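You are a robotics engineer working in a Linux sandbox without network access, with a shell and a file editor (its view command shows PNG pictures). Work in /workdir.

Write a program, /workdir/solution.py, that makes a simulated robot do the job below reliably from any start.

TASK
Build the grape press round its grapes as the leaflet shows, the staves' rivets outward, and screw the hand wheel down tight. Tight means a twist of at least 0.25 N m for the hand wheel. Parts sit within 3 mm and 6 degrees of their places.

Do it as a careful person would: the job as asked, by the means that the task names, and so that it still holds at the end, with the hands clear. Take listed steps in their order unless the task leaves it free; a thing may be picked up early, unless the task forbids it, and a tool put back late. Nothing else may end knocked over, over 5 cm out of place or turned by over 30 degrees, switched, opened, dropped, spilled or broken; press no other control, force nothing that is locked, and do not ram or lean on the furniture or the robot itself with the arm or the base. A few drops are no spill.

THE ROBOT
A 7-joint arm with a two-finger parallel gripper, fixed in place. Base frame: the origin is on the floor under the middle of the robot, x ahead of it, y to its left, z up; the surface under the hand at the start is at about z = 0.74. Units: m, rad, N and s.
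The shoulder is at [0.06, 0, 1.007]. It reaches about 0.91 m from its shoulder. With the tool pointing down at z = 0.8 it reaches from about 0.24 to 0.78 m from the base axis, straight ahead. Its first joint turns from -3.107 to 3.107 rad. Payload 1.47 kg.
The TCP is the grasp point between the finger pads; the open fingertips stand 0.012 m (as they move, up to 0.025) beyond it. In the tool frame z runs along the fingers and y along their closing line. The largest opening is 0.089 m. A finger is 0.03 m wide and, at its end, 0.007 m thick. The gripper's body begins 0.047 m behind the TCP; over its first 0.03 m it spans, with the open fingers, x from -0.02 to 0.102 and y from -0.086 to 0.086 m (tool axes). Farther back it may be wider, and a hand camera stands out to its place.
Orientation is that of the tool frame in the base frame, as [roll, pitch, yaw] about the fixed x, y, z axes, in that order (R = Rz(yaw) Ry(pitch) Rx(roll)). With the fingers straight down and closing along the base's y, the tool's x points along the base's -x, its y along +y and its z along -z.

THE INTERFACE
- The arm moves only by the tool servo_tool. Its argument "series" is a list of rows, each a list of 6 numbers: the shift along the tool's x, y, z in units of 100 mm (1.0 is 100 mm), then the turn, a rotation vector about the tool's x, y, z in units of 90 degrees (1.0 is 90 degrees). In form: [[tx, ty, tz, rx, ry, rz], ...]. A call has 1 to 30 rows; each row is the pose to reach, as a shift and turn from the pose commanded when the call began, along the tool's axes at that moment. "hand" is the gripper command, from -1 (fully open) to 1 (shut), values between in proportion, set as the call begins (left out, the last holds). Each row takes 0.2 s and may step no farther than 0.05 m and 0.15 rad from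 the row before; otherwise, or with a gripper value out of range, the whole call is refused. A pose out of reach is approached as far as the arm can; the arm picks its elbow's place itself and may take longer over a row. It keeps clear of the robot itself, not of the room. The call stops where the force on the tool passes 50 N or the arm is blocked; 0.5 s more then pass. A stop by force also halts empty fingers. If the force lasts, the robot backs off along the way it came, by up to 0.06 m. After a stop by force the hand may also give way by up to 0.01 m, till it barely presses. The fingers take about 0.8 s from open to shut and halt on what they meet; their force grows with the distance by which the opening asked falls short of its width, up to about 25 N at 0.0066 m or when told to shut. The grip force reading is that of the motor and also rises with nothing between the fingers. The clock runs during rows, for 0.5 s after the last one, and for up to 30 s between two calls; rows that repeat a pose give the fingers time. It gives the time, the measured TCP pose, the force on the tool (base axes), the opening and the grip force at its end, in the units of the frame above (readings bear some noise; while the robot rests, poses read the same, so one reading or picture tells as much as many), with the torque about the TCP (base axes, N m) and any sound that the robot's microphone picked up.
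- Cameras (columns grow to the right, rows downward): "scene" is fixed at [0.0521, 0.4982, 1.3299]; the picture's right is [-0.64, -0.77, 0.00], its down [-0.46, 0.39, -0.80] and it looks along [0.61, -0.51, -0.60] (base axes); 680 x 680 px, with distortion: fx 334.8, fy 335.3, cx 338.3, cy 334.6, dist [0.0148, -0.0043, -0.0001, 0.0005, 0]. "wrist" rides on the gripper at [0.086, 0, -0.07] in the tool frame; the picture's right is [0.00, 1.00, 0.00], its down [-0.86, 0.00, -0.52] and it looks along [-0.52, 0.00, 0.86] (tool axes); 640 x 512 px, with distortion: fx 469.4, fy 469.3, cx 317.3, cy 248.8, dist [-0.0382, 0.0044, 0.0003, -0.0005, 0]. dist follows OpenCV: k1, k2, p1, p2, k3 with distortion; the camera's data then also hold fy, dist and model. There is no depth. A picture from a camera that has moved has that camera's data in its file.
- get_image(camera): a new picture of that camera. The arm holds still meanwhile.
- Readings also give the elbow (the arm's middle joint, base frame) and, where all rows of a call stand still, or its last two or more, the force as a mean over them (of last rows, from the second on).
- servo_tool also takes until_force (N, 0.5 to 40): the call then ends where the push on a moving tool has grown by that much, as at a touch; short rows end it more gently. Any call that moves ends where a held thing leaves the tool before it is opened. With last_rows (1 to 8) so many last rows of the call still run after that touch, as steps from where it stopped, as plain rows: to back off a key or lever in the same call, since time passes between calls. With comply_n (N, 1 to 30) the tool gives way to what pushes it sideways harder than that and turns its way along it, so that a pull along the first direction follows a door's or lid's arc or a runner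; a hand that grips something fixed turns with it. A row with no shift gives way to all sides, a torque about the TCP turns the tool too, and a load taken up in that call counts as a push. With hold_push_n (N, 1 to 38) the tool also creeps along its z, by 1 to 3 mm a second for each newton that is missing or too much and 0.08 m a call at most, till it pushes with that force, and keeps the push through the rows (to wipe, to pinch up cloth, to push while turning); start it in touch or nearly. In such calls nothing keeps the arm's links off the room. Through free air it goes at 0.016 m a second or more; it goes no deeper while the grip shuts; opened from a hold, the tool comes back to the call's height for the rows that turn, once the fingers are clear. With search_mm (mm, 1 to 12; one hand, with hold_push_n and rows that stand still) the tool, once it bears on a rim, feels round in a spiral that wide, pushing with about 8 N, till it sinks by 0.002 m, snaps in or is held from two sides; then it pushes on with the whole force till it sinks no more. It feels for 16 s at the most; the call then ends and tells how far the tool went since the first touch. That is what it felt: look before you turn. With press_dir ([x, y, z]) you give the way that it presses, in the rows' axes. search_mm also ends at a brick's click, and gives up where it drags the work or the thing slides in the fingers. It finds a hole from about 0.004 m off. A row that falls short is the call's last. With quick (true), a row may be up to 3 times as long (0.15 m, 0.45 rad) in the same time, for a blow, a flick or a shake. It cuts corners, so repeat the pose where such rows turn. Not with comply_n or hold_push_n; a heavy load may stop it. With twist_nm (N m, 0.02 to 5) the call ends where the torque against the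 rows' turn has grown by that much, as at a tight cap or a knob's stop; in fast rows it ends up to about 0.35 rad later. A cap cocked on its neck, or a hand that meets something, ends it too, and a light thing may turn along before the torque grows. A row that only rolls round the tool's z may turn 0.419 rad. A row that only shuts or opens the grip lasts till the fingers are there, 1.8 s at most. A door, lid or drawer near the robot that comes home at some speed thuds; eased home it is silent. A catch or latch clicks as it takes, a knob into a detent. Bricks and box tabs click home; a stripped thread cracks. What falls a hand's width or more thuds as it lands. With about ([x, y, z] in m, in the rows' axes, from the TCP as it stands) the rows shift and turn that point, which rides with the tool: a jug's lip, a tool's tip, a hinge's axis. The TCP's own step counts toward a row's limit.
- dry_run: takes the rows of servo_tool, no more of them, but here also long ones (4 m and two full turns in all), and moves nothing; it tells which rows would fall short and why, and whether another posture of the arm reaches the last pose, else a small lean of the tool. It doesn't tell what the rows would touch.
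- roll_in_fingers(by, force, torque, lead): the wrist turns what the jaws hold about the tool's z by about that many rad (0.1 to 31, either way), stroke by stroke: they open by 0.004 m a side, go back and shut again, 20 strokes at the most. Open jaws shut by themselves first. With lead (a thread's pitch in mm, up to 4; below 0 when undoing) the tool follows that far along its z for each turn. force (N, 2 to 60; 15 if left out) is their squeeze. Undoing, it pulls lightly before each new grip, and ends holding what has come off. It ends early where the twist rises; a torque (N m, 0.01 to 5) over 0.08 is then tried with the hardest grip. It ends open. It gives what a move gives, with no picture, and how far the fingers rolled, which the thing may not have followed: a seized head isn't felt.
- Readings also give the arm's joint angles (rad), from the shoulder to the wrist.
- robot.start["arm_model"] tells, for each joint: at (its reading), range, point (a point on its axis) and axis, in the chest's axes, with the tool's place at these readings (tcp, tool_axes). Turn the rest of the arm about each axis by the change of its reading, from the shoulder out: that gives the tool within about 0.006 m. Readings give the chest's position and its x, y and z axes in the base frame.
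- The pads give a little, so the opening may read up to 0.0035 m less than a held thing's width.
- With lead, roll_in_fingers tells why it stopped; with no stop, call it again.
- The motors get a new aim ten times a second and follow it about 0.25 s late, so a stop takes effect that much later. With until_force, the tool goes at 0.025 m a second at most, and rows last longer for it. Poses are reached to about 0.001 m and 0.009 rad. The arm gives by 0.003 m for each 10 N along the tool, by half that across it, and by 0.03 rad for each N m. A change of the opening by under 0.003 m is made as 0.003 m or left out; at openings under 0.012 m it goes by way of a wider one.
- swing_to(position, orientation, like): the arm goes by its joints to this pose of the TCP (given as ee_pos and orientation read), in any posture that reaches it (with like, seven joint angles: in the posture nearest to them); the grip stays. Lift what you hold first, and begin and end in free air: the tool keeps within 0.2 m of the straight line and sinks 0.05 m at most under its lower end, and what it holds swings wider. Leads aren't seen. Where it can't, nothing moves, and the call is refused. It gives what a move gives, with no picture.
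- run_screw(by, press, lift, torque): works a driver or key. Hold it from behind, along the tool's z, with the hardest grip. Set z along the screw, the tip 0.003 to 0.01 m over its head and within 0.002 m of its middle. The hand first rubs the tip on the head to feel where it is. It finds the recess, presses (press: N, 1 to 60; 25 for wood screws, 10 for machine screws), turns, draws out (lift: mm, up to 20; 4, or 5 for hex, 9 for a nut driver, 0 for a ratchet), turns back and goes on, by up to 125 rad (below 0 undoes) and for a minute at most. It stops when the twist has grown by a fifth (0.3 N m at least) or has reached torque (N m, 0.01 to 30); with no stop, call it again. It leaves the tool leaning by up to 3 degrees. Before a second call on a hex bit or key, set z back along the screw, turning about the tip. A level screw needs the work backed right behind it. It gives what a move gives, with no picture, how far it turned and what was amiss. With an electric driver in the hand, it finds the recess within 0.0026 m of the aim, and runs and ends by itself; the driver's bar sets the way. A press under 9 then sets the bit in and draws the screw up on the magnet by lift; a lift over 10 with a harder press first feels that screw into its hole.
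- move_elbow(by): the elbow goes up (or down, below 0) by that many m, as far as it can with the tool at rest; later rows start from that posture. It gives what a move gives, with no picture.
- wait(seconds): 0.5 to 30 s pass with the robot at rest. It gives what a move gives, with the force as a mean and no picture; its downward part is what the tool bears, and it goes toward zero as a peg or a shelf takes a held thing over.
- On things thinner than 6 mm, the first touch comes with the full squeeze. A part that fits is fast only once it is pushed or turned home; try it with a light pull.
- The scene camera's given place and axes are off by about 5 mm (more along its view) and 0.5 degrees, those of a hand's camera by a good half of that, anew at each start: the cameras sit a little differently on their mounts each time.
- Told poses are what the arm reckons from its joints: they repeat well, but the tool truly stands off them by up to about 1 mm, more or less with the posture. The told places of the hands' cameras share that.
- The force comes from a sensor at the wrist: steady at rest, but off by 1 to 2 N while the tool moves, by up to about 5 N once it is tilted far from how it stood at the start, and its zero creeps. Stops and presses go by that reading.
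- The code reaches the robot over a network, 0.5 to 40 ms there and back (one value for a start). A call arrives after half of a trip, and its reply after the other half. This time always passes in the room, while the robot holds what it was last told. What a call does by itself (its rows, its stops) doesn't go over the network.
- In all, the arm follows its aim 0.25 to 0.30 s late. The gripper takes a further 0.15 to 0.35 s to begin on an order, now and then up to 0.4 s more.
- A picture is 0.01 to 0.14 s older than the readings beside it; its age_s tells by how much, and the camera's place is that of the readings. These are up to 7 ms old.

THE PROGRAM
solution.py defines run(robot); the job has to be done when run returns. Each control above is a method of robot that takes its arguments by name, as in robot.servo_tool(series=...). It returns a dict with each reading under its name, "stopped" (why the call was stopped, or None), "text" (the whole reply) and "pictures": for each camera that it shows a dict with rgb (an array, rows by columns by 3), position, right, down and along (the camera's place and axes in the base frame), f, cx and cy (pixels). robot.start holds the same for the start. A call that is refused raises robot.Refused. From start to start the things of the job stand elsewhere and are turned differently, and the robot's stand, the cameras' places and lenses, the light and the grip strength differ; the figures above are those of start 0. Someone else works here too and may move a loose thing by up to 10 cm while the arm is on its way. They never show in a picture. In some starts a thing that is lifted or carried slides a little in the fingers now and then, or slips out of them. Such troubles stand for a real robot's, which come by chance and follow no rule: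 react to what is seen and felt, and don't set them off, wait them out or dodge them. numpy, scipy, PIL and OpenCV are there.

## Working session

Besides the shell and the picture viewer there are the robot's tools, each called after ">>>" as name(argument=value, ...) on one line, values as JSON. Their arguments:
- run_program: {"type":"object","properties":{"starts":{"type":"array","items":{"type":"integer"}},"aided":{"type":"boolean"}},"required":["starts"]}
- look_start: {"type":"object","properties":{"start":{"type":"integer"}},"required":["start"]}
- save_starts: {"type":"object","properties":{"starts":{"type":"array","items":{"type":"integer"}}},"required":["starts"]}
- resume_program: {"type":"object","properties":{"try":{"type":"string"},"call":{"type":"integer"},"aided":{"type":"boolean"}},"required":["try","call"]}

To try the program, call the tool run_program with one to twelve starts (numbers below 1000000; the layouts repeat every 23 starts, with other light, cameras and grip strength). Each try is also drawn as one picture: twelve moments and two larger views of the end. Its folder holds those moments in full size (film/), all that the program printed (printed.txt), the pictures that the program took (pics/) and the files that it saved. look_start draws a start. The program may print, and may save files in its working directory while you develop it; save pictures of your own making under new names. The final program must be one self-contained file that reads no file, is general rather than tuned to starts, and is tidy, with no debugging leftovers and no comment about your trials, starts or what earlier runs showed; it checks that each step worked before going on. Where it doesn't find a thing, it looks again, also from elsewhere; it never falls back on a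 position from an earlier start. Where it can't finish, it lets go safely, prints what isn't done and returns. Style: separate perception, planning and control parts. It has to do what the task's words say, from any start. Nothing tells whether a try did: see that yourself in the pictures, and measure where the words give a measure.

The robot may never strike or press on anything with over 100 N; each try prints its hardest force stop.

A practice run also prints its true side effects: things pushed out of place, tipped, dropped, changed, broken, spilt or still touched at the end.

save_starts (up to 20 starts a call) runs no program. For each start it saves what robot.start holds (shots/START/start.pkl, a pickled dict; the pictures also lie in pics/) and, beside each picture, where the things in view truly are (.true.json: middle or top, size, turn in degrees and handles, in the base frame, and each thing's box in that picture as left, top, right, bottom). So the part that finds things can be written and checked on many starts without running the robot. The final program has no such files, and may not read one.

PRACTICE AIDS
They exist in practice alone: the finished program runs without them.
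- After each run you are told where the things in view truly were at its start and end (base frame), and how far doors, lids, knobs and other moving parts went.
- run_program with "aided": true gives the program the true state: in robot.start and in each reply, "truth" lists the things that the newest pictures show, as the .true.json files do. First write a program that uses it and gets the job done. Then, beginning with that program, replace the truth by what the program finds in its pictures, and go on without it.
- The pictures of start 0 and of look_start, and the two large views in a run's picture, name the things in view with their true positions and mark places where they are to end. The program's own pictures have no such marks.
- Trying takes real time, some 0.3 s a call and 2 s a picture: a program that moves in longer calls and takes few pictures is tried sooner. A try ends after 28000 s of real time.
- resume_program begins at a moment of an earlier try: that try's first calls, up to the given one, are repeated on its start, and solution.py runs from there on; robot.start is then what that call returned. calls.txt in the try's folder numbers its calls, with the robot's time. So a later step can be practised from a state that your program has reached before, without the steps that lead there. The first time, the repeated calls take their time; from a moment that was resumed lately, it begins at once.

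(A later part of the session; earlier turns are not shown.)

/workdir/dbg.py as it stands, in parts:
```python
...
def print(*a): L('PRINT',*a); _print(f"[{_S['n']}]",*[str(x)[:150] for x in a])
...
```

```bash
cd /workdir && cat src/g_scout.py src/h_job.py; cat off.py vt.py show.py data.py
```

```text
# ======================================================================================
# Control: looking about
# ======================================================================================

class Scout:
    """Takes the camera round and keeps the room's list of things up to date."""

    FOUND = 0.5               # silhouette score from which a part counts as seen
    RACK_FOUND = 0.3

    def __init__(self, arm, planner):
        self.arm, self.planner, self.room = arm, planner, planner.room
        self.white, self.mount = None, Pose()

    def shot(self):
        return self.arm.picture(), self.arm.pose, self.arm.opening

    def develop(self, shots):
        return [View(picture, self.white, self.mount, tool, opening)
                for picture, tool, opening in shots]

    def look(self):
        return self.develop([self.shot()])[0]

    def go(self, goal, opening, grip=None):
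        """Travels clear of all things, with the fingers at that opening or holding the grip."""
        widest = max(opening, self.arm.opening)
        points, ignored = gripper_points(round(widest / MM)), []
        if grip:
            points, ignored = np.vstack([points, grip.load()]), [grip.thing]
        corners = goal and self.planner.route(self.arm.pose, goal, points, ignored)
        if not corners:
            raise Setback("there is no clear path")
        first, last = corners
        if np.linalg.norm(first.p - self.arm.pose.p) > MM:
            self.arm.move(first)
        self.arm.sweep(last, None if grip else opening)
        if last is not goal:
            self.arm.move(goal)

    def shot_of(self, target, distance, roll=0.0, pitch=0.5):
        self.go(self.planner.viewpoint(target, distance, roll, pitch), FULL_OPENING)
        return self.shot()

    def sweep_table(self, spread=0.8):
        """Pictures of the whole table, from high above it."""
        angles = np.linspace(-spread, spread, 9) * (-1 if self.arm.pose.p[1] > 0 else 1)
        poses = [Pose(SHOULDER + heading(angle) * 0.53 + UP * (TABLE + 0.43),
                      tool_axes(angle, 0.4 if k % 2 else 0.8)) for k, angle in enumerate(angles)]
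        self.arm.swing(poses[0], self.planner.kinematics.solve(poses[0]))
        shots = []
        for pose in poses:
            self.arm.sweep(pose, FULL_OPENING)
            shots.append(self.shot())
        return shots

    # ---- the first survey

    def survey(self):
        shots = self.sweep_table()
        self.white = table_colour([picture for picture, _, _ in shots])
        if not self.find_furniture(self.develop(shots)):
            shots += self.sweep_table(1.1)
            if not self.find_furniture(self.develop(shots)):
                raise Setback("the press and its two racks weren't found")
        shots += self.calibrate_on_press(shots)
        views = self.develop(shots)
        for rack in self.room.loose(RACK):
            self.orient_rack(rack, views)
        for step in STEPS[1:]:
            self.find_parts(step.kind, len(step.places), views)
        self.room.mark_table()

    def find_furniture(self, views):
        room = self.room
        room.things = []
        for score, pose in Finder(views, []).anywhere(PRESS)[:1]:
            if score > self.FOUND:
                room.press = room.add(PRESS, pose)
        for score, pose in Finder(views, room.things).anywhere(PRINTS, np.linspace(-1, 1, 21))[:1]:
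            if score > self.RACK_FOUND:
                room.add(LEAFLET, pose)
        for score, pose in Finder(views, room.things).anywhere(stocked_rack(RACK_SLOTS))[:2]:
            if score > self.RACK_FOUND:
                rack = room.add(RACK, pose)
                for slot in RACK_SLOTS:
                    room.add(STAVE, pose * slot, rack=rack, slot=slot)
        return room.press in room.things and len(room.loose(RACK)) == 2

    def calibrate_on_press(self, earlier):
        """Looks at the press from all round, for its pose and for the camera's true seat."""
        press, others = self.room.press, self.room.without(self.room.press)
        shots = [self.shot_of(press.pose(UP * 60 * MM), 0.35, roll, pitch) for roll, pitch in
                 ((0, 0.5), (1.6, 0), (2.4, 0.2), (0, 0.12), (-1.6, 0), (-2.4, 0.2))]
        press.pose, self.mount, fit = calibrate(self.develop(earlier + shots), press, others)
        if fit < 0.6:
            raise Setback("the press couldn't be measured")
        views = self.develop(shots)
        press.pose = max((press.pose * Pose(R=socket.R) for socket in SOCKETS),
                         key=lambda pose: spout_and_feet_seen(views, pose))
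        return shots

    def orient_rack(self, rack, views):
        """Finds out which way the rivets face, looking from the rack's ends if need be."""
        others = self.room.without(rack, *self.room.staves_in(rack))
        outward = np.sign((rack.pose.p - self.room.press.pose.p) @ rack.pose.R[:, 0])
        ends = [rack.pose((side * outward * 70 * MM, 0, 0)) for side in (1, -1)]
        while True:
            ways = [refine(views, Thing(stocked_rack(RACK_SLOTS), rack.pose * Pose.flat(0, 0, 0, yaw)),
                           others)[0] for yaw in (0, np.pi)]
            rivets = [rivets_seen(views, [Thing(STAVE, way * slot) for slot in RACK_SLOTS], others)
                      for way in ways]
            if (max(rivets) > 0.06 and min(rivets) < max(rivets) / 3) or not ends:
                return self.set_rack(rack, ways[int(np.argmax(rivets))])
            views = views + self.develop([self.shot_of(ends.pop(0) + UP * 60 * MM, 0.3)])

    def set_rack(self, rack, pose):
        rack.pose = pose
        for stave in self.room.staves_in(rack):
            stave.pose = pose * stave.slot

    def find_parts(self, kind, count, views):
        """Adds up to so many parts of the kind that the views show."""
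        for score, pose in Finder(views, self.room.things).anywhere(kind)[:count]:
            if score > self.FOUND:
                self.room.add(kind, refine(views, Thing(kind, pose), self.room.things)[0])

    # ---- looking again

    def relocate(self, thing, views, reach, swing):
        """Measures the thing anew if it is within reach of where it was; tells whether it is."""
        group, sought, least = [thing], thing, self.FOUND
        if thing.rack:
            staves = self.room.staves_in(thing.rack)
            group, least = staves + [thing.rack], self.RACK_FOUND
            sought = Thing(stocked_rack(tuple(stave.slot for stave in staves)), thing.rack.pose)
        others = self.room.without(*group)
        finder = Finder(views, others)
        swing = min(swing, np.pi / (2 if thing.rack else sought.kind.folds))
        score, pose = finder.near(sought.kind, sought.pose, reach, np.arange(-swing, swing + 0.01, 0.1))
        if reach > 20 * MM:
            score, pose = finder.near(sought.kind, pose, 15 * MM, np.linspace(-0.15, 0.15, 7))
        if score < least:
            return False
        pose, _ = refine(views, Thing(sought.kind, pose), others, reaches=(10, 6, 4, 2, 2))
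        if thing.rack:
            self.set_rack(thing.rack, pose)
        else:
            thing.pose = pose
        return True

    def search_round(self, thing):
        """Looks for a thing that isn't where it was, and forgets it if it isn't near either."""
        views = []
        for roll in (0.0, 0.9):
            views += self.develop([self.shot_of(thing.middle, 0.42, roll)])
            if self.relocate(thing, views, 0.13, np.pi):
                return
        self.room.things.remove(thing)
        raise Setback(f"the {thing.kind.name} is gone")

    def search_table(self, kind):
        self.go(self.planner.viewpoint(self.room.press.middle, 0.42), FULL_OPENING)
        self.find_parts(kind, 1, self.develop(self.sweep_table()))
        if not self.room.loose(kind):
            raise Setback(f"no {kind.name} was found")


# ======================================================================================
# Control: the job
# ======================================================================================

class Builder:
    SETBACKS_PER_PART = 6
    TOUCH = 6.0               # N

    def __init__(self, robot):
        self.arm, self.room = Arm(robot), Room()
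        self.planner = Planner(Kinematics(robot.start), self.room)
        self.scout = Scout(self.arm, self.planner)

    def build(self):
        self.scout.survey()
        for step in STEPS:
            places = list(step.places)
            while places:
                places.remove(self.fit_one(step, places))

    def fit_one(self, step, places):
        """Brings one part to one of the places, and returns that place."""
        for _ in range(self.SETBACKS_PER_PART):
            try:
                if not self.room.loose(step.kind):
                    self.scout.search_table(step.kind)
                thing = min(self.room.loose(step.kind),
                            key=lambda part: np.linalg.norm((part.middle - SHOULDER)[:2]))
                move = self.approach(thing, step, places)
                self.take(move.grip)
                if move.place is None:
                    self.set_aside(move)
                    continue
                self.set_in(move, step)
                self.inspect(thing, move)
                thing.built_in = True
                return move.place
            except Setback as setback:
                print(f"{step.kind.name}: {setback}")
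                self.back_off()
        raise Setback(f"a {step.kind.name} couldn't be fitted")

    def back_off(self):
        self.arm.set_fingers(min(self.arm.opening + 8 * MM, FULL_OPENING))
        self.arm.follow(straight(self.arm.pose, self.arm.pose.raised(60 * MM), 20 * MM))

    # ---- taking a part

    def approach(self, thing, step, places):
        """Hovers over the thing until a fresh picture bears out the plan; returns the move."""
        seen = False
        for _ in range(5):
            move = self.planner.next_move(thing, step, places)
            if move is None:
                raise Setback("no grip was found")
            grip = move.grip
            hover = self.planner.hover(grip.tool, gripper_points(round(grip.opening / MM)), 70 * MM)
            if seen and hover and near(hover, self.arm.pose, 12 * MM, 0.3):
                return move
            self.scout.go(hover, grip.opening)
            seen = self.scout.relocate(thing, [self.scout.look()], 10 * MM, 0.1)
            if not seen:
                self.scout.search_round(thing)
        raise Setback("it doesn't lie still")

    def take(self, grip):
        arm, thing = self.arm, grip.thing
        above = grip.tool.raised(thing.pose(thing.shape.corners)[:, 2].max() + 8 * MM
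                                 - grip.tool(gripper_points(round(grip.opening / MM)))[:, 2].min())
        arm.move(above, grip.opening)
        arm.settle(above)
        if arm.touch(grip.tool, self.TOUCH):
            raise Setback("the fingers met something on their way down")
        arm.set_fingers(0.0)
        if abs(arm.opening - grip.width) > 3.5 * MM:
            raise Setback(f"the fingers closed to {arm.opening / MM:.0f} mm")
        grip.hold = grip.hold * grip.tool.inverse() * arm.pose
        arm.holding = True
        if np.any(grip.escape):
            arm.move(arm.pose.raised(2 * MM))
            arm.move(arm.pose.shifted(grip.escape))
        if arm.touch(arm.pose.raised(self.planner.LIFT / 2 + 2 * MM), 15.0):
            raise Setback("it is caught")
        thing.rack = None

    # ---- setting it down

    def carry(self, move, least):
        """Takes the part to over its goal and sees how it sits in the fingers."""
        grip = move.grip
        points = np.vstack([grip.load(), gripper_points(round(grip.width / MM))])
        self.scout.go(self.planner.hover(move.tool, points, least, [grip.thing]), grip.width, grip)
        hold, fit = hold_seen(self.scout.look(), grip.thing.kind, grip.hold, grip.width)
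        if fit > 0.5:
            grip.hold = hold

    def lower(self, move, height):
        """Lines the part up and lowers it to that height over its goal; tells whether it touched."""
        goal = (move.goal * move.grip.hold).raised(height)
        if self.arm.pose.p[2] < goal.p[2]:
            return False
        over = Pose((*goal.p[:2], self.arm.pose.p[2]), goal.R)
        self.arm.move(over)
        self.arm.settle(over, move.grip.hold.inverse().p)
        return self.arm.touch(goal, self.TOUCH)

    def height_over_goal(self, move):
        return (self.arm.pose * move.grip.hold.inverse()).p[2] - move.goal.p[2]

    def let_go(self, move):
        self.arm.set_fingers(move.grip.release)
        move.grip.thing.pose = move.goal
        self.arm.move(self.planner.lifted(self.arm.pose, self.arm.pose.p[2] + 90 * MM))

    def set_aside(self, move):
        self.carry(move, 30 * MM)
        self.lower(move, -4 * MM)
        self.let_go(move)

    def set_in(self, move, step):
        for _ in range(3):
            self.carry(move, max(step.entry - move.drop, 0) + 12 * MM)
            if not self.planner.can_set(move, step.drop + 4 * MM, 1 * MM):
                raise Setback("it sits askew in the fingers")
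            touched = step.entry > move.drop + 4 * MM and self.lower(move, step.entry + 3 * MM)
            touched = touched or self.lower(move, move.drop or -3 * MM)
            left = self.height_over_goal(move) - move.drop
            if left < 2.5 * MM or (step.kind is STAVE and left + move.drop < step.entry - 3 * MM):
                break
            if step.kind is WHEEL and left < step.entry + 1 * MM:
                return self.screw_down(move)
            self.arm.move(self.arm.pose.raised(10 * MM))
        else:
            raise Setback("it doesn't go in")
        self.let_go(move)

    def inspect(self, thing, move):
        view = self.scout.look()
        spread = (3 * MM, 3 * MM, 3 * MM, 0.03, 0.03, 0.05)
        pose, fit = refine([view], thing, self.room.without(thing), spread, (14, 10, 6, 4, 2, 2))
        return pose, fit

    def screw_down(self, move):
        for _ in range(6):
            stop = self.arm.call("roll_in_fingers", by=12.6, lead=2, torque=0.35, force=20)
            self.arm.holding = False
            print(self.arm.reading["text"])
            if self.arm.reading["fingers rolled"] < 12:
                break
        self.arm.move(self.arm.pose.raised(90 * MM))


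def run(robot):
    try:
        Builder(robot).build()
        print("The press is built.")
    except Setback as setback:
        print(f"Not done: {setback}")
from data import *
import time,pickle
for f in ('a_geometry','b_parts','c_perception','d_kinematics'): exec(compile(open(f'/workdir/src/{f}.py').read(),f,'exec'))
def mkview(p,white,mount=Pose(),opening=0.0887):
    told=Pose(p['position'],turn(turn_vector(np.column_stack([p['right'],p['down'],p['along']]))))
    return View(p,white,mount,told*Pose(CAMERA_MOUNT.p,turn(turn_vector(CAMERA_MOUNT.R))).inverse(),opening)
def draw(view,things,zoom=1,mask=False):
    im=np.ascontiguousarray(np.clip(view.rgb*150,0,255).astype(np.uint8))
    if zoom!=1: im=cv2.resize(im,None,fx=zoom,fy=zoom,interpolation=cv2.INTER_CUBIC)
    for t in things:
        if len(t.shape.edges):
            P=t.pose(t.shape.edges[:,0]);P=P[view.shows(P,things)]
        else: P=t.pose(t.shape.corners)
        for u in (view.project(P)+.5)*zoom-.5: cv2.circle(im,tuple(np.clip(u,-9,9999).round().astype(int).tolist()),1 if zoom>1 or not len(t.shape.edges) else 0,(0,255,0),-1)
    return im
def fmt(p): return f'({p.p[0]*1000:.1f},{p.p[1]*1000:.1f},{(p.p[2]-TABLE)*1000:.1f},{np.degrees(p.yaw):.1f})'
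KINDS={k.name:k for k in list(globals().values()) if isinstance(k,Kind)};FULL_RACK=KINDS['full rack']=Kind('full rack',rack_shape(RACK_SLOTS),1,colours=['dark wood','oak'])
def world(s):
    white,mp,mR,K=pickle.load(open(f'/workdir/v/world{s}.pkl','rb'))
    return white,Pose(mp,mR),[Thing(KINDS[n],Pose(p,R)) for n,p,R in K]
import cv2,json,numpy as np
np.set_printoptions(precision=4,suppress=True,linewidth=160)
def load(d,n,cam='wrist'):
    p=json.load(open(f'{d}/pics/{n:03d}_{cam}.json'))
    for k in ('position','right','down','along','dist'): p[k]=np.array(p[k])
    p['rgb']=cv2.imread(f'{d}/pics/{n:03d}_{cam}.png')[:,:,::-1].copy(); return p
def KK(p): return np.array([[p['f'],0,p['cx']],[0,p['fy'],p['cy']],[0,0,1]])
def proj(p,P):
    P=np.asarray(P,float);d=P-p['position']; z=d@p['along'];x=d@p['right']/z;y=d@p['down']/z
    r2=x*x+y*y;k=p['dist'];s=1+k[0]*r2+k[1]*r2*r2
    xd=x*s+2*k[2]*x*y+k[3]*(r2+2*x*x); yd=y*s+k[2]*(r2+2*y*y)+2*k[3]*x*y
    return np.stack([p['f']*xd+p['cx'],p['fy']*yd+p['cy']],-1)
def rays(p,uv):
    n=cv2.undistortPoints(np.asarray(uv,float).reshape(-1,1,2),KK(p),p['dist']).reshape(-1,2)
    r=n[:,:1]*p['right']+n[:,1:]*p['down']+p['along'];return r/np.linalg.norm(r,axis=1)[:,None]
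def tri(obs):
    A=0;b=0
    for p,uv in obs:
        r=rays(p,[uv])[0];M=np.eye(3)-np.outer(r,r);A=A+M;b=b+M@p['position']
    return np.linalg.solve(A,b)
def ortho(p,o,ex,ey,w,h,res):
    U,V=np.meshgrid((np.arange(w)-w/2)*res,(np.arange(h)-h/2)*res)
    uv=proj(p,np.array(o)+U[...,None]*np.array(ex)+V[...,None]*np.array(ey)).astype(np.float32)
    return cv2.remap(p['rgb'],uv[...,0],uv[...,1],cv2.INTER_CUBIC)
def save(n,im): cv2.imwrite(f'/workdir/v/{n}.png',np.ascontiguousarray(im[:,:,::-1]))
def grid(ims,c):
    ims=list(ims)
    while len(ims)%c: ims.append(ims[0]*0)
    return np.vstack([np.hstack(ims[k:k+c]) for k in range(0,len(ims),c)])
def gam(im,g=0.7): return (255*(im/255.)**g).astype(np.uint8)
import sys,glob,cv2,numpy as np
from vt import gam,grid,save
d=sys.argv[1];ims=[]
fs=sorted(glob.glob(f'{d}/pics/*.png'))
sel=sys.argv[2:] 
fs=[f for s in sel for f in fs if int(f.split('/')[-1].split('_')[0])==int(s)] if sel else fs
for f in fs:
    im=gam(cv2.imread(f)[:,:,::-1])
    if 'scene' in f: im=cv2.resize(im[200:456,190:510],(640,512),interpolation=cv2.INTER_CUBIC)
    im=np.ascontiguousarray(im);cv2.putText(im,f.split('/')[-1][:-4],(5,20),0,0.6,(0,255,0),2);ims.append(im)
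g=grid(ims,min(3,len(ims)))
save('a',cv2.resize(g,None,fx=0.8,fy=0.8,interpolation=cv2.INTER_AREA) if len(ims)>3 else g)
from vt import *
import glob,os
def rundir(s): return glob.glob(f'/workdir/runs/01[56]_start{s}')[0]
def wrist(d): return [load(d,int(os.path.basename(f)[:3])) for f in sorted(glob.glob(d+'/pics/*wrist.png'))]
def truth(s): return json.load(open(rundir(s)+'/log.json'))[0]['truth']
STARTS=range(25,48)
```

>>> run_program(starts=[48], aided=true)

```text
start 48: the program ran to its end; ended at 147 s after 82 calls; force stops 0; side effects: none; picture: runs/017_start48/film.png
truly, at the start (base frame, m): oak stave middle [0.582, 0.28, 0.807], turned 114.0 degrees; oak stave middle [0.602, 0.235, 0.807], turned 114.0 degrees; oak stave middle [0.622, 0.189, 0.807], turned 114.0 degrees; oak stave middle [0.635, 0.304, 0.807], turned 114.0 degrees; oak stave middle [0.655, 0.258, 0.807], turned 114.0 degrees; oak stave middle [0.675, 0.212, 0.807], turned 114.0 degrees; oak stave middle [0.537, -0.108, 0.807], turned -89.0 degrees; oak stave middle [0.538, -0.158, 0.807], turned -89.0 degrees; oak stave middle [0.538, -0.208, 0.807], turned -89.0 degrees; oak stave middle [0.595, -0.107, 0.807], turned -89.0 degrees; oak stave middle [0.596, -0.157, 0.807], turned -89.0 degrees; oak stave middle [0.596, -0.207, 0.807], turned -89.0 degrees; press hoop middle [0.43, 0.291, 0.748], turned -90.0 degrees; half plate middle [0.37, -0.023, 0.758], turned -118.0 degrees; dark block middle [0.408, -0.21, 0.752], turned -19.0 degrees; half plate middle [0.402, -0.134, 0.758], turned -96.0 degrees
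truly, at the end (base frame, m): oak stave middle [0.582, 0.28, 0.807], turned 114.0 degrees; oak stave middle [0.602, 0.235, 0.807], turned 114.0 degrees; oak stave middle [0.622, 0.189, 0.807], turned 114.0 degrees; oak stave middle [0.635, 0.304, 0.807], turned 114.0 degrees; oak stave middle [0.655, 0.258, 0.807], turned 114.0 degrees; oak stave middle [0.675, 0.212, 0.807], turned 114.0 degrees; oak stave middle [0.55, -0.019, 0.831], turned -90.0 degrees; oak stave middle [0.531, -0.154, 0.785], turned -66.0 degrees; oak stave middle [0.538, -0.215, 0.807], turned -89.0 degrees; oak stave middle [0.595, -0.107, 0.807], turned -89.0 degrees; oak stave middle [0.596, -0.157, 0.807], turned -89.0 degrees; oak stave middle [0.596, -0.207, 0.807], turned -89.0 degrees; press hoop middle [0.43, 0.291, 0.748], turned -90.0 degrees; half plate middle [0.37, -0.023, 0.758], turned -118.0 degrees; dark block middle [0.408, -0.21, 0.752], turned -19.0 degrees; half plate middle [0.402, -0.134, 0.758], turned -96.0 degrees
[70] stave: the part left the fingers
[72] stave: no grip was found
[74] stave: no grip was found
[76] stave: no grip was found
[78] stave: no grip was found
[80] stave: no grip was found
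[82] Not done: a stave couldn't be fitted
```

```bash
cd /workdir && cut -c1-220 runs/017_start48/log.txt | head -130
```

```text
[1 t4]   swing_to 0 {} (428.7,380.1,429.9,45.9,t45.6) w88.8 F [-0.3, -0.1, -0.9] [0.07, -0.1, -0.02] J3 0.0 
[2 t4]   servo_tool 2 {'hand': -1.0} (429.4,381.0,429.9,45.9,t46.0) w88.8 F [-0.4, 0.2, -1.3] [0.07, -0.14, -0.04] J3 0.0 
[3 t4]   picture
[4 t6]   servo_tool 7 {'hand': -1.0} (497.5,298.8,429.5,34.5,t22.9) w88.8 F [-0.4, 0.1, -0.4] [-0.01, -0.07, -0.01] J3 -0.1 
[5 t6]   picture
[6 t8]   servo_tool 7 {'hand': -1.0} (548.3,206.5,429.9,22.9,t45.8) w88.8 F [-0.4, 0.4, -1.0] [0.0, -0.14, -0.05] J3 -0.1 
[7 t8]   picture
[8 t10]   servo_tool 7 {'hand': -1.0} (579.7,105.4,430.2,11.4,t23.0) w88.8 F [-0.7, 0.0, -0.5] [0.01, -0.13, -0.01] J3 -0.2 
[9 t10]   picture
[10 t12]   servo_tool 7 {'hand': -1.0} (589.8,-0.3,430.0,-0.2,t45.6) w88.8 F [-0.9, 0.3, -0.8] [-0.04, -0.18, -0.03] J3 -0.3 
[11 t12]   picture
[12 t14]   servo_tool 6 {'hand': -1.0} (579.5,-105.4,429.3,-11.4,t23.1) w88.8 F [-0.6, -0.1, -0.6] [-0.01, -0.11, 0.01] J3 -0.4 
[13 t14]   picture
[14 t16]   servo_tool 7 {'hand': -1.0} (548.6,-206.1,430.1,-23.0,t45.8) w88.8 F [-0.9, 0.3, -1.2] [-0.08, -0.21, 0.0] J3 -0.4 
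[15 t16]   picture
[16 t18]   servo_tool 7 {'hand': -1.0} (497.3,-299.4,429.8,-34.3,t22.8) w88.8 F [-0.3, -0.3, -0.5] [0.02, -0.07, 0.03] J3 -0.6 
[17 t18]   picture
[18 t20]   servo_tool 7 {'hand': -1.0} (429.0,-380.2,430.8,-45.4,t45.7) w88.8 F [-0.6, 0.0, -1.1] [-0.08, -0.14, 0.04] J3 -0.6 
[19 t20]   picture
[19 t20] anywhere press 0.81(550.7,52.7,0.0,0.0,t0.0) 0.09(399.6,165.5,-0.0,167.9,t0.0) 0.06(423.3,-86.5,-0.0,-159.3,t0.0) 3.7s
[19 t20] anywhere leaflet's pictures 0.59(737.7,40.4,-0.0,2.9,t0.0) 0.42(750.4,-161.5,-0.0,2.9,t0.0) 0.33(725.1,240.8,-0.0,2.9,t0.0) 8.6s
[19 t20] anywhere rack 0.65(567.2,-155.4,0.0,90.0,t0.0) 0.65(630.0,247.3,0.0,114.3,t0.0) 0.25(567.2,-56.6,0.0,90.0,t0.0) 10.2s
[20 t46]   servo_tool 12 {'hand': -1.0} (525.8,49.9,430.9,5.7,t28.8) w88.8 F [-0.7, -0.4, -1.2] [0.06, -0.18, 0.02] J3 -0.2 
[21 t47]   servo_tool 4 {} (524.3,49.1,306.3,6.3,t28.7) w88.8 F [-0.7, -0.2, -1.3] [0.03, -0.19, 0.0] J3 -0.3 
[22 t47]   picture
[23 t51]   servo_tool 18 {'hand': -1.0} (538.1,146.9,305.7,97.8,t0.2) w88.8 F [-0.5, -0.1, -0.2] [0.02, -0.07, -0.01] J3 -0.4 
[24 t52]   servo_tool 2 {} (537.8,146.4,289.4,97.7,t0.2) w88.8 F [-0.4, -0.3, -0.7] [0.05, -0.06, -0.01] J3 -0.4 
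[25 t52]   picture
[26 t53]   servo_tool 2 {} (538.2,145.7,303.2,97.7,t0.2) w88.8 F [-0.4, -0.2, -0.4] [0.03, -0.06, -0.01] J3 -0.4 
[27 t56]   servo_tool 9 {'hand': -1.0} (513.1,81.0,302.8,143.6,t11.7) w88.8 F [-0.4, -0.2, -0.3] [0.05, -0.05, -0.02] J3 -0.4 
[28 t56]   picture
[29 t61]   servo_tool 22 {'hand': -1.0} (616.2,59.8,302.9,6.2,t6.9) w88.8 F [-0.7, -0.2, -0.6] [0.03, -0.1, -0.01] J3 -0.6 
[30 t62]   servo_tool 2 {} (616.9,60.4,298.5,6.4,t6.8) w88.8 F [-0.4, 0.1, -0.5] [-0.01, -0.06, -0.01] J3 -0.6 
[31 t62]   picture
[32 t65]   servo_tool 14 {'hand': -1.0} (557.4,-41.7,299.0,-85.6,t0.3) w88.8 F [-0.4, -0.3, -0.4] [0.04, -0.05, 0.0] J3 -0.8 
[33 t66]   servo_tool 2 {} (558.2,-40.9,288.7,-85.6,t0.4) w88.8 F [-0.5, -0.3, -0.2] [0.04, -0.08, -0.01] J3 -0.8 
[34 t66]   picture
[35 t67]   servo_tool 2 {} (558.4,-41.2,303.8,-85.6,t0.3) w88.8 F [-0.2, 0.2, -0.2] [-0.03, -0.04, 0.0] J3 -0.8 
[36 t69]   servo_tool 9 {'hand': -1.0} (519.3,16.8,303.0,-131.6,t11.5) w88.8 F [-0.6, 0.1, -0.2] [-0.01, -0.08, 0.01] J3 -0.7 
[37 t69]   picture
[37 t69] calibrate (549.9,50.8,0.0,0.0,t0.0) [1.  0.9 2.6] [-0.2 -0.6 -1.5] 0.94 0.3s
[37 t69] refine rack (566.4,-156.7,0.0,90.8,t0.0) fit 0.57 d[-0.7, -1.3, 0.0]r[0.0, -0.0, 0.8] 0.3s
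[37 t69] refine rack (566.5,-157.0,0.0,-89.2,t0.0) fit 0.62 d[-0.7, -1.5, 0.0]r[0.0, 0.0, 0.8] 0.2s
[37 t69] rivets_seen -0.01 0.0s
[37 t69] rivets_seen 0.12 0.0s
[37 t69] refine rack (628.3,246.8,0.0,114.0,t0.0) fit 0.58 d[-1.7, -0.5, 0.0]r[-0.0, -0.0, -0.3] 0.2s
[37 t69] refine rack (628.3,246.7,0.0,-66.0,t0.0) fit 0.54 d[-1.7, -0.6, 0.0]r[0.0, 0.0, -0.3] 0.2s
[37 t69] rivets_seen 0.15 0.0s
[37 t69] rivets_seen -0.01 0.0s
[37 t69] anywhere hoop 0.81(428.2,290.5,0.0,90.0,t0.0) 0.23(287.3,338.5,0.0,137.9,t0.0) 0.18(495.5,159.6,0.0,143.6,t0.0) 2.1s
[37 t69] refine hoop (429.7,291.5,0.0,90.0,t0.0) fit 0.87 d[1.5, 1.0, 0.0]r[0.0, 0.0, -0.0] 0.1s
[37 t69] anywhere half plate 0.93(383.7,4.0,-0.0,-117.1,t0.0) 0.91(404.4,-102.7,0.0,-95.7,t0.0) 0.64(778.8,-227.0,-0.0,-92.9,t0.0) 2.9s
[37 t69] refine half plate (383.5,4.6,0.0,-117.7,t0.0) fit 0.90 d[-0.4, 0.7, 0.0]r[0.0, -0.0, -0.5] 0.1s
[37 t69] refine half plate (404.7,-103.3,0.0,-95.7,t0.0) fit 0.88 d[0.3, -0.6, 0.0]r[-0.0, -0.0, -0.0] 0.1s
[37 t69] anywhere dark block 0.87(378.5,-329.7,0.0,144.3,t0.0) 0.87(407.3,-209.7,-0.0,162.1,t0.0) 0.34(525.8,-189.0,0.0,90.0,t0.0) 0.8s
[37 t69] refine dark block (378.9,-330.1,-0.0,144.9,t0.0) fit 0.83 d[0.4, -0.4, -0.0]r[0.0, 0.0, 0.7] 0.0s
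[37 t69] refine dark block (407.5,-209.8,-0.0,161.5,t0.0) fit 0.74 d[0.2, -0.1, -0.0]r[0.0, -0.0, -0.6] 0.0s
[37 t69] anywhere cross block 0.89(771.7,-252.9,-0.0,167.9,t0.0) 0.59(381.4,858.9,0.0,95.7,t0.0) 0.48(398.6,744.6,0.0,99.3,t0.0) 0.2s
[37 t69] refine cross block (771.0,-252.8,-0.0,167.1,t0.0) fit 0.93 d[-0.7, 0.1, -0.0]r[0.0, -0.0, -0.7] 0.1s
[37 t69] anywhere washer 0.88(341.0,102.9,0.0,2.9,t0.0) 0.1s
[37 t69] refine washer (341.2,102.7,-0.0,2.4,t0.0) fit 0.82 d[0.1, -0.1, -0.0]r[-0.0, 0.0, -0.5] 0.1s
[37 t69] anywhere hand wheel 0.77(471.1,490.2,0.0,-11.5,t0.0) 0.1s
[37 t69] refine hand wheel (471.9,488.7,0.0,-1.4,t0.0) fit 0.75 d[0.8, -1.5, 0.0]r[0.0, -0.0, 10.0] 0.0s
[37 t69] next_move stave from (536.7,-107.4,12.0,-89.2,t0.0) lean 0.00 roll 0.2 open 28 esc [0 0 0] to (549.9,-18.2,36.0,-90.0,t0.0) drop 0  0.1s
[38 t82]   servo_tool 20 {'hand': 0.38} (537.1,-104.3,302.7,0.9,t0.2) w27.6 F [-0.1, -0.2, 0.2] [0.03, -0.03, -0.01] J3 -0.7 
[39 t84]   servo_tool 4 {} (535.9,-105.7,191.5,0.8,t0.1) w27.6 F [-0.3, -0.5, -0.1] [0.08, -0.04, 0.0] J3 -0.7 
[40 t84]   picture
[40 t84] near rack 0.69 d[0.0, 0.0, 0.0]r[0.0, 0.0, 0.0] 0.0s
[40 t84] refine rack (566.2,-157.2,0.0,-89.1,t0.0) fit 0.65 d[-0.2, -0.2, 0.0]r[0.0, 0.0, 0.1] 0.0s
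[40 t84] next_move stave from (536.4,-107.6,12.0,-89.1,t0.0) lean 0.00 roll 0.2 open 28 esc [0 0 0] to (549.9,-18.2,36.0,-90.0,t0.0) drop 0  0.0s
[41 t85]   servo_tool 2 {'hand': 0.38} (537.6,-105.3,154.4,0.8,t0.2) w27.6 F [-0.2, -0.4, -0.6] [0.06, -0.05, 0.0] J3 -0.7 
[42 t86]   servo_tool 2 {} (536.0,-105.6,154.8,0.8,t0.2) w27.6 F [-0.3, 0.0, -0.4] [0.0, -0.05, 0.0] J3 -0.7 
[43 t88]   servo_tool 8 {'until_force': 6.0} (536.4,-105.1,122.0,0.8,t0.2) w27.6 F [-0.4, -0.1, -0.6] [0.01, -0.07, -0.01] J3 -0.6 
[44 t90]   servo_tool 3 {'hand': 1.0} (536.5,-104.9,121.9,0.8,t0.2) w8.8 F [-0.5, -0.2, -0.4] [0.02, -0.07, 0.0] J3 -0.6 
[45 t91]   servo_tool 5 {'until_force': 15.0} (536.6,-105.0,144.4,0.8,t0.1) w8.8 F [-0.7, -0.4, -0.3] [0.07, -0.11, -0.01] J3 -0.7 
[46 t93]   servo_tool 6 {} (536.9,-105.2,226.0,0.8,t0.2) w8.8 F [-0.3, 0.0, -0.4] [0.01, -0.04, -0.01] J3 -0.7 
[47 t95]   servo_tool 6 {} (549.6,-15.3,225.3,0.4,t0.1) w8.8 F [-0.3, -0.3, -0.9] [0.05, -0.05, -0.01] J3 -0.6 
[48 t95]   picture
[48 t95] hold_seen stave fit 0.78 origin d[-0.6, -1.0, -1.4]r[0.2, -0.1, -0.3] at pads d[-0.5, -0.6, -1.4]r[0.2, -0.1, -0.3] 0.0s
[49 t96]   servo_tool 2 {} (550.1,-16.3,225.3,-0.5,t0.1) w8.8 F [-0.6, -0.4, -0.5] [0.07, -0.08, -0.01] J3 -0.6 
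[50 t97]   servo_tool 2 {} (551.6,-16.1,225.0,-0.4,t0.1) w8.8 F [-0.4, -0.2, -0.8] [0.03, -0.07, -0.01] J3 -0.6 
[51 t98]   servo_tool 2 {} (551.0,-17.0,226.0,-0.4,t0.1) w8.8 F [-0.3, -0.1, -0.6] [0.02, -0.04, -0.01] J3 -0.6 
[52 t99]   servo_tool 2 {} (550.0,-16.3,224.5,-0.4,t0.1) w8.8 F [0.0, -0.3, -0.8] [0.05, 0.01, -0.01] J3 -0.6 
[53 t100]   servo_tool 2 {} (550.8,-15.6,226.0,-0.4,t0.1) w8.8 F [-0.4, -0.1, -0.7] [0.02, -0.06, -0.01] J3 -0.6 
[54 t103]   servo_tool 13 {'until_force': 6.0} (550.5,-16.6,169.8,-0.5,t0.5) w8.8 F [-0.1, -0.3, -0.8] [0.05, -0.03, 0.0] J3 -0.5 
[55 t104]   servo_tool 2 {} (550.6,-15.4,170.0,-0.5,t0.5) w8.8 F [-0.3, -0.1, -0.2] [0.02, -0.04, -0.01] J3 -0.5 
[56 t105]   servo_tool 2 {} (549.8,-16.2,170.0,-0.5,t0.5) w8.8 F [-0.3, 0.1, -0.3] [-0.01, -0.04, -0.01] J3 -0.5 
[57 t106]   servo_tool 2 {} (549.8,-16.1,169.9,-0.5,t0.5) w8.8 F [-0.3, 0.0, -0.4] [0.0, -0.04, 0.0] J3 -0.5 
[58 t108]   servo_tool 7 {'until_force': 6.0} (550.6,-16.1,146.0,-0.5,t0.4) w8.8 F [-0.7, -0.5, 0.4] [0.05, -0.04, -0.01] J3 -0.6 stopped in row 7: the force on the tool changed by as much as was asked; the commanded pos
[58 t108] height_over_goal 1.5 0.0s
[59 t109]   servo_tool 3 {'hand': 0.65} (550.6,-16.1,146.0,-0.5,t0.4) w16.0 F [-0.4, -0.3, -0.1] [0.05, -0.05, -0.01] J3 -0.6 
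[60 t110]   servo_tool 3 {} (550.9,-16.0,235.6,-0.5,t0.4) w16.0 F [-1.1, -0.2, 0.0] [0.04, -0.15, -0.01] J3 -0.6 
[61 t110]   picture
[61 t110] refine stave (550.1,-20.3,36.0,-89.7,t1.0) fit 0.59 d[-0.1, -1.3, -0.0]r[-1.0, -0.3, 0.3] 0.0s
[61 t110] next_move stave from (537.2,-157.6,12.0,-89.1,t0.0) lean 0.00 roll 0.3 open 28 esc [0 0 0] to (515.4,-8.9,36.0,-120.0,t0.0) drop 0  0.0s
[62 t112]   servo_tool 5 {'hand': 0.38} (538.0,-156.1,235.5,0.8,t0.2) w28.0 F [-0.3, -0.1, -0.3] [0.02, -0.03, -0.01] J3 -0.7 
[63 t113]   servo_tool 2 {} (537.0,-154.6,191.7,0.9,t0.2) w28.0 F [-0.5, -0.3, 0.0] [0.05, -0.08, -0.01] J3 -0.7 
[64 t113]   picture
[64 t113] near rack 0.70 d[0.0, 0.0, 0.0]r[0.0, 0.0, 0.0] 0.0s
[64 t113] refine rack (566.2,-157.2,0.0,-89.2,t0.0) fit 0.59 d[-0.1, -0.0, 0.0]r[0.0, 0.0, -0.1] 0.0s
[64 t113] next_move stave from (537.2,-157.6,12.0,-89.2,t0.0) lean 0.00 roll 0.3 open 28 esc [0 0 0] to (515.4,-8.9,36.0,-120.0,t0.0) drop 0  0.0s
[65 t114]   servo_tool 2 {'hand': 0.38} (536.4,-156.1,154.2,1.0,t0.1) w28.0 F [-0.4, -0.3, -0.3] [0.05, -0.05, 0.0] J3 -0.7 
[66 t115]   servo_tool 2 {} (537.3,-155.1,155.7,1.0,t0.2) w28.0 F [-0.5, 0.1, -0.2] [-0.02, -0.07, -0.01] J3 -0.7 
[67 t117]   servo_tool 8 {'until_force': 6.0} (537.3,-155.6,121.7,1.0,t0.1) w28.0 F [-0.4, -0.2, -0.4] [0.04, -0.06, 0.0] J3 -0.7 
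[68 t119]   servo_tool 3 {'hand': 1.0} (537.2,-155.8,121.5,1.0,t0.1) w9.2 F [-0.3, -0.2, -0.3] [0.04, -0.05, 0.0] J3 -0.7 
[69 t120]   servo_tool 5 {'until_force': 15.0} (537.7,-155.5,143.6,1.0,t0.2) w6.0 F [-0.6, -0.6, -0.2] [0.03, -0.08, -0.01] J3 -0.7 
[70 t122]   servo_tool 9 {} (537.7,-155.3,217.7,1.0,t0.1) w0.0 F [-0.3, 0.0, 0.3] [0.01, -0.04, -0.01] J3 -0.7 stopped in row 5: the held thing left the tool; the commanded pose is now the measured one
[70 t122] PRINT stave: the part left the fingers
[71 t124]   servo_tool 3 {'hand': 0.82} (537.7,-155.4,217.9,1.0,t0.1) w8.0 F [-0.5, -0.3, -0.3] [0.06, -0.08, -0.01] J3 -0.7 
[72 t125]   servo_tool 4 {} (537.5,-155.6,277.7,1.0,t0.1) w8.0 F [-0.1, -0.2, -0.5] [0.03, -0.01, -0.01] J3 -0.7 
[72 t125] next_move stave NONE 1.7s
[72 t125] PRINT stave: no grip was found
[73 t128]   servo_tool 3 {'hand': 0.64} (537.6,-155.7,277.3,1.0,t0.1) w16.0 F [-0.2, -0.2, -0.3] [0.03, -0.02, -0.01] J3 -0.7 
[74 t129]   servo_tool 4 {} (537.5,-155.4,338.0,1.0,t0.1) w16.0 F [0.0, -0.3, -0.5] [0.06, 0.01, -0.01] J3 -0.7 
[74 t129] next_move stave NONE 1.7s
[74 t129] PRINT stave: no grip was found
[75 t132]   servo_tool 3 {'hand': 0.46} (537.5,-155.6,337.9,1.0,t0.1) w23.9 F [0.0, -0.1, -0.5] [0.02, 0.0, -0.01] J3 -0.7 
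[76 t134]   servo_tool 4 {} (537.4,-155.2,397.1,1.0,t0.2) w23.9 F [-0.5, 0.2, -0.4] [-0.02, -0.07, -0.01] J3 -0.7 
[76 t134] next_move stave NONE 1.7s
[76 t134] PRINT stave: no grip was found
[77 t137]   servo_tool 3 {'hand': 0.28} (537.4,-155.1,397.9,1.0,t0.1) w32.1 F [-0.4, -0.2, -0.4] [0.03, -0.05, -0.01] J3 -0.7 
[78 t138]   servo_tool 4 {} (537.1,-154.9,457.4,1.0,t0.1) w32.1 F [-0.4, -0.2, -0.1] [0.03, -0.06, 0.0] J3 -0.7 
[78 t138] next_move stave NONE 1.7s
[78 t138] PRINT stave: no grip was found
[79 t142]   servo_tool 3 {'hand': 0.1} (537.0,-154.8,457.4,1.0,t0.1) w40.0 F [-0.5, -0.2, -0.1] [0.03, -0.07, -0.01] J3 -0.7 
[80 t143]   servo_tool 4 {} (536.8,-155.0,510.5,1.1,t0.3) w40.0 F [-0.2, 0.0, 0.0] [0.01, -0.02, -0.01] J3 -0.6 
[80 t143] next_move stave NONE 1.8s
[80 t143] PRINT stave: no grip was found
[81 t146]   servo_tool 3 {'hand': -0.08} (536.6,-154.9,509.8,1.0,t0.1) w48.0 F [-0.4, -0.2, 0.1] [0.04, -0.05, -0.01] J3 -0.6 
[82 t147]   servo_tool 4 {} (536.4,-155.0,510.6,1.0,t0.1) w48.0 F [-0.4, -0.2, -0.4] [0.03, -0.05, -0.01] J3 -0.6 
```

```bash
cd /workdir && ls runs/017_start48 runs/017_start48/film && sed -n 49,53p runs/017_start48/calls.txt | cut -c1-400; python3 -c "
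import cv2;im=cv2.imread('runs/017_start48/film.png');print(im.shape)"; cat explib.py | head -60
```

```text
runs/017_start48:
calls.txt
film
film.png
log.txt
pics
printed.txt
solution.py
views.pkl

runs/017_start48/film:
00_0s.png
01_12s.png
02_18s.png
03_51s.png
04_66s.png
05_83s.png
06_93s.png
07_99s.png
08_110s.png
09_124s.png
10_132s.png
11_147s.png
49 95.9 s servo_tool
50 96.9 s servo_tool
51 97.8 s servo_tool
52 98.8 s servo_tool
53 99.7 s servo_tool
(1000, 1280, 3)
import numpy as np, json
from scipy.spatial.transform import Rotation as Rot
def Rof(o): return Rot.from_euler('xyz',o).as_matrix()
def rv(w): return Rot.from_rotvec(w).as_matrix()
def tool(psi,lean=(0,0,0)):
    c,s=np.cos(psi),np.sin(psi)
    return rv(lean)@np.array([[c,s,0],[s,-c,0],[0,0,-1.]])
def pitched(psi,th):
    # th>0: fingers swing toward tool +x (camera looks steeper)
    return tool(psi)@rv([0,th,0])
class Kin:
    def __init__(s,start):
        m=start['arm_model']; A=np.array(start['chest axes']).T; o=np.array(start['chest position'])
        s.q0=np.array(m['at']); s.pt=np.array(m['point'])@A.T+o; s.ax=np.array(m['axis'])@A.T
        s.ax/=np.linalg.norm(s.ax,axis=1)[:,None]
        s.tcp=A@np.array(m['tcp'])+o; s.R0=Rot.from_matrix(A@np.array(m['tool_axes']).T).as_matrix(); s.rng=np.array(m['range'])
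    def fk(s,q):
        R=np.eye(3);t=np.zeros(3);P=[];A=[]
        E=Rot.from_rotvec(s.ax*(q-s.q0)[:,None]).as_matrix()
        for i in range(7):
            P.append(R@s.pt[i]+t);A.append(R@s.ax[i])
            t=t+R@(s.pt[i]-E[i]@s.pt[i]);R=R@E[i]
        p=R@s.tcp+t;P=np.array(P);A=np.array(A)
        return p,R@s.R0,np.vstack([np.cross(A,p-P).T,A.T]),P
    def ik(s,p,R,q=None):
        az=np.arctan2(p[1],p[0]-0.06)
        if q is None:
            psi=np.arctan2(R[1,0],R[0,0])
            q=np.array([az,0.3,0,1.3,0,1.0,(az-psi+np.pi)%(2*np.pi)-np.pi])
        idx=[0,1,3,4,5,6]
        q=q.copy()
        for it in range(60):
            pp,RR,J,_=s.fk(q);e=np.r_[p-pp,0.3*Rot.from_matrix(R@RR.T).as_rotvec()]
            if np.linalg.norm(e)<1e-4:break
            J=J[:,idx].copy();J[3:]*=0.3
            d=J.T@np.linalg.solve(J@J.T+1e-4*np.eye(6),e);d*=min(1,0.3/np.abs(d).max());q[idx]+=d
            q=np.clip(q,s.rng[:,0],s.rng[:,1]);q[3]=min(q[3],3.0);q[3]=max(q[3],0.0)
        return q,np.linalg.norm(e)
class Arm:
    def __init__(s,robot):
        s.r=robot; s.k=Kin(robot.start) if 'arm_model' in robot.start else None; s.last=robot.start; s.sync()
    def sync(s): s.p=np.array(s.last['ee_pos']); s.R=Rof(s.last['orientation'])
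    def rep(s,tag,p,R):
        l=s.last; e=(np.array(l['ee_pos'])-p)*1000
        print(tag,np.round(p,4),'err',e.round(1),(1000*Rot.from_matrix(Rof(l['orientation'])@R.T).as_rotvec()).round(0),l['stopped'],l['joint angles'],l['time'],'F',l['force'],l['ft_torque'],l['grip_width'],l['grasp_force'],*[x for x in l['text'].split('\n') if x.split(':')[0] not in ('time','ee_pos','orientation','force','ft_torque','grip_width','grasp_force','joint angles','elbow','chest position','chest axes',"joints allow a turn about the tool's z of")])
        return np.linalg.norm(e)
    def go(s,p,R=None,hand=None,step=0.04,hold=0,**kw):
        R=s.R if R is None else R
        p=np.array(p,float)
        d=s.R.T@(p-s.p); w=Rot.from_matrix(s.R.T@R).as_rotvec()
        n=int(max(1,np.ceil(np.linalg.norm(d)/step),np.ceil(np.linalg.norm(w)/0.14)))
        if n+hold>30:
            s.go(s.p+(p-s.p)*25/n,s.R@rv(w*25/n),hand,step*1.001,0,**kw)
            return s.last if s.last['stopped'] else s.go(p,R,None,step,hold,**kw)
        rows=[[float(x) for x in np.r_[d*10*k/n,w/(np.pi/2)*k/n]] for k in range(1,n+1)]
        rows+=[rows[-1]]*hold
        if hand is not None: kw['hand']=hand
        s.last=s.r.servo_tool(series=rows,**kw)
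        s.p=p;s.R=R
        if s.rep('go',p,R)>4 or s.last['stopped']: s.sync()
```

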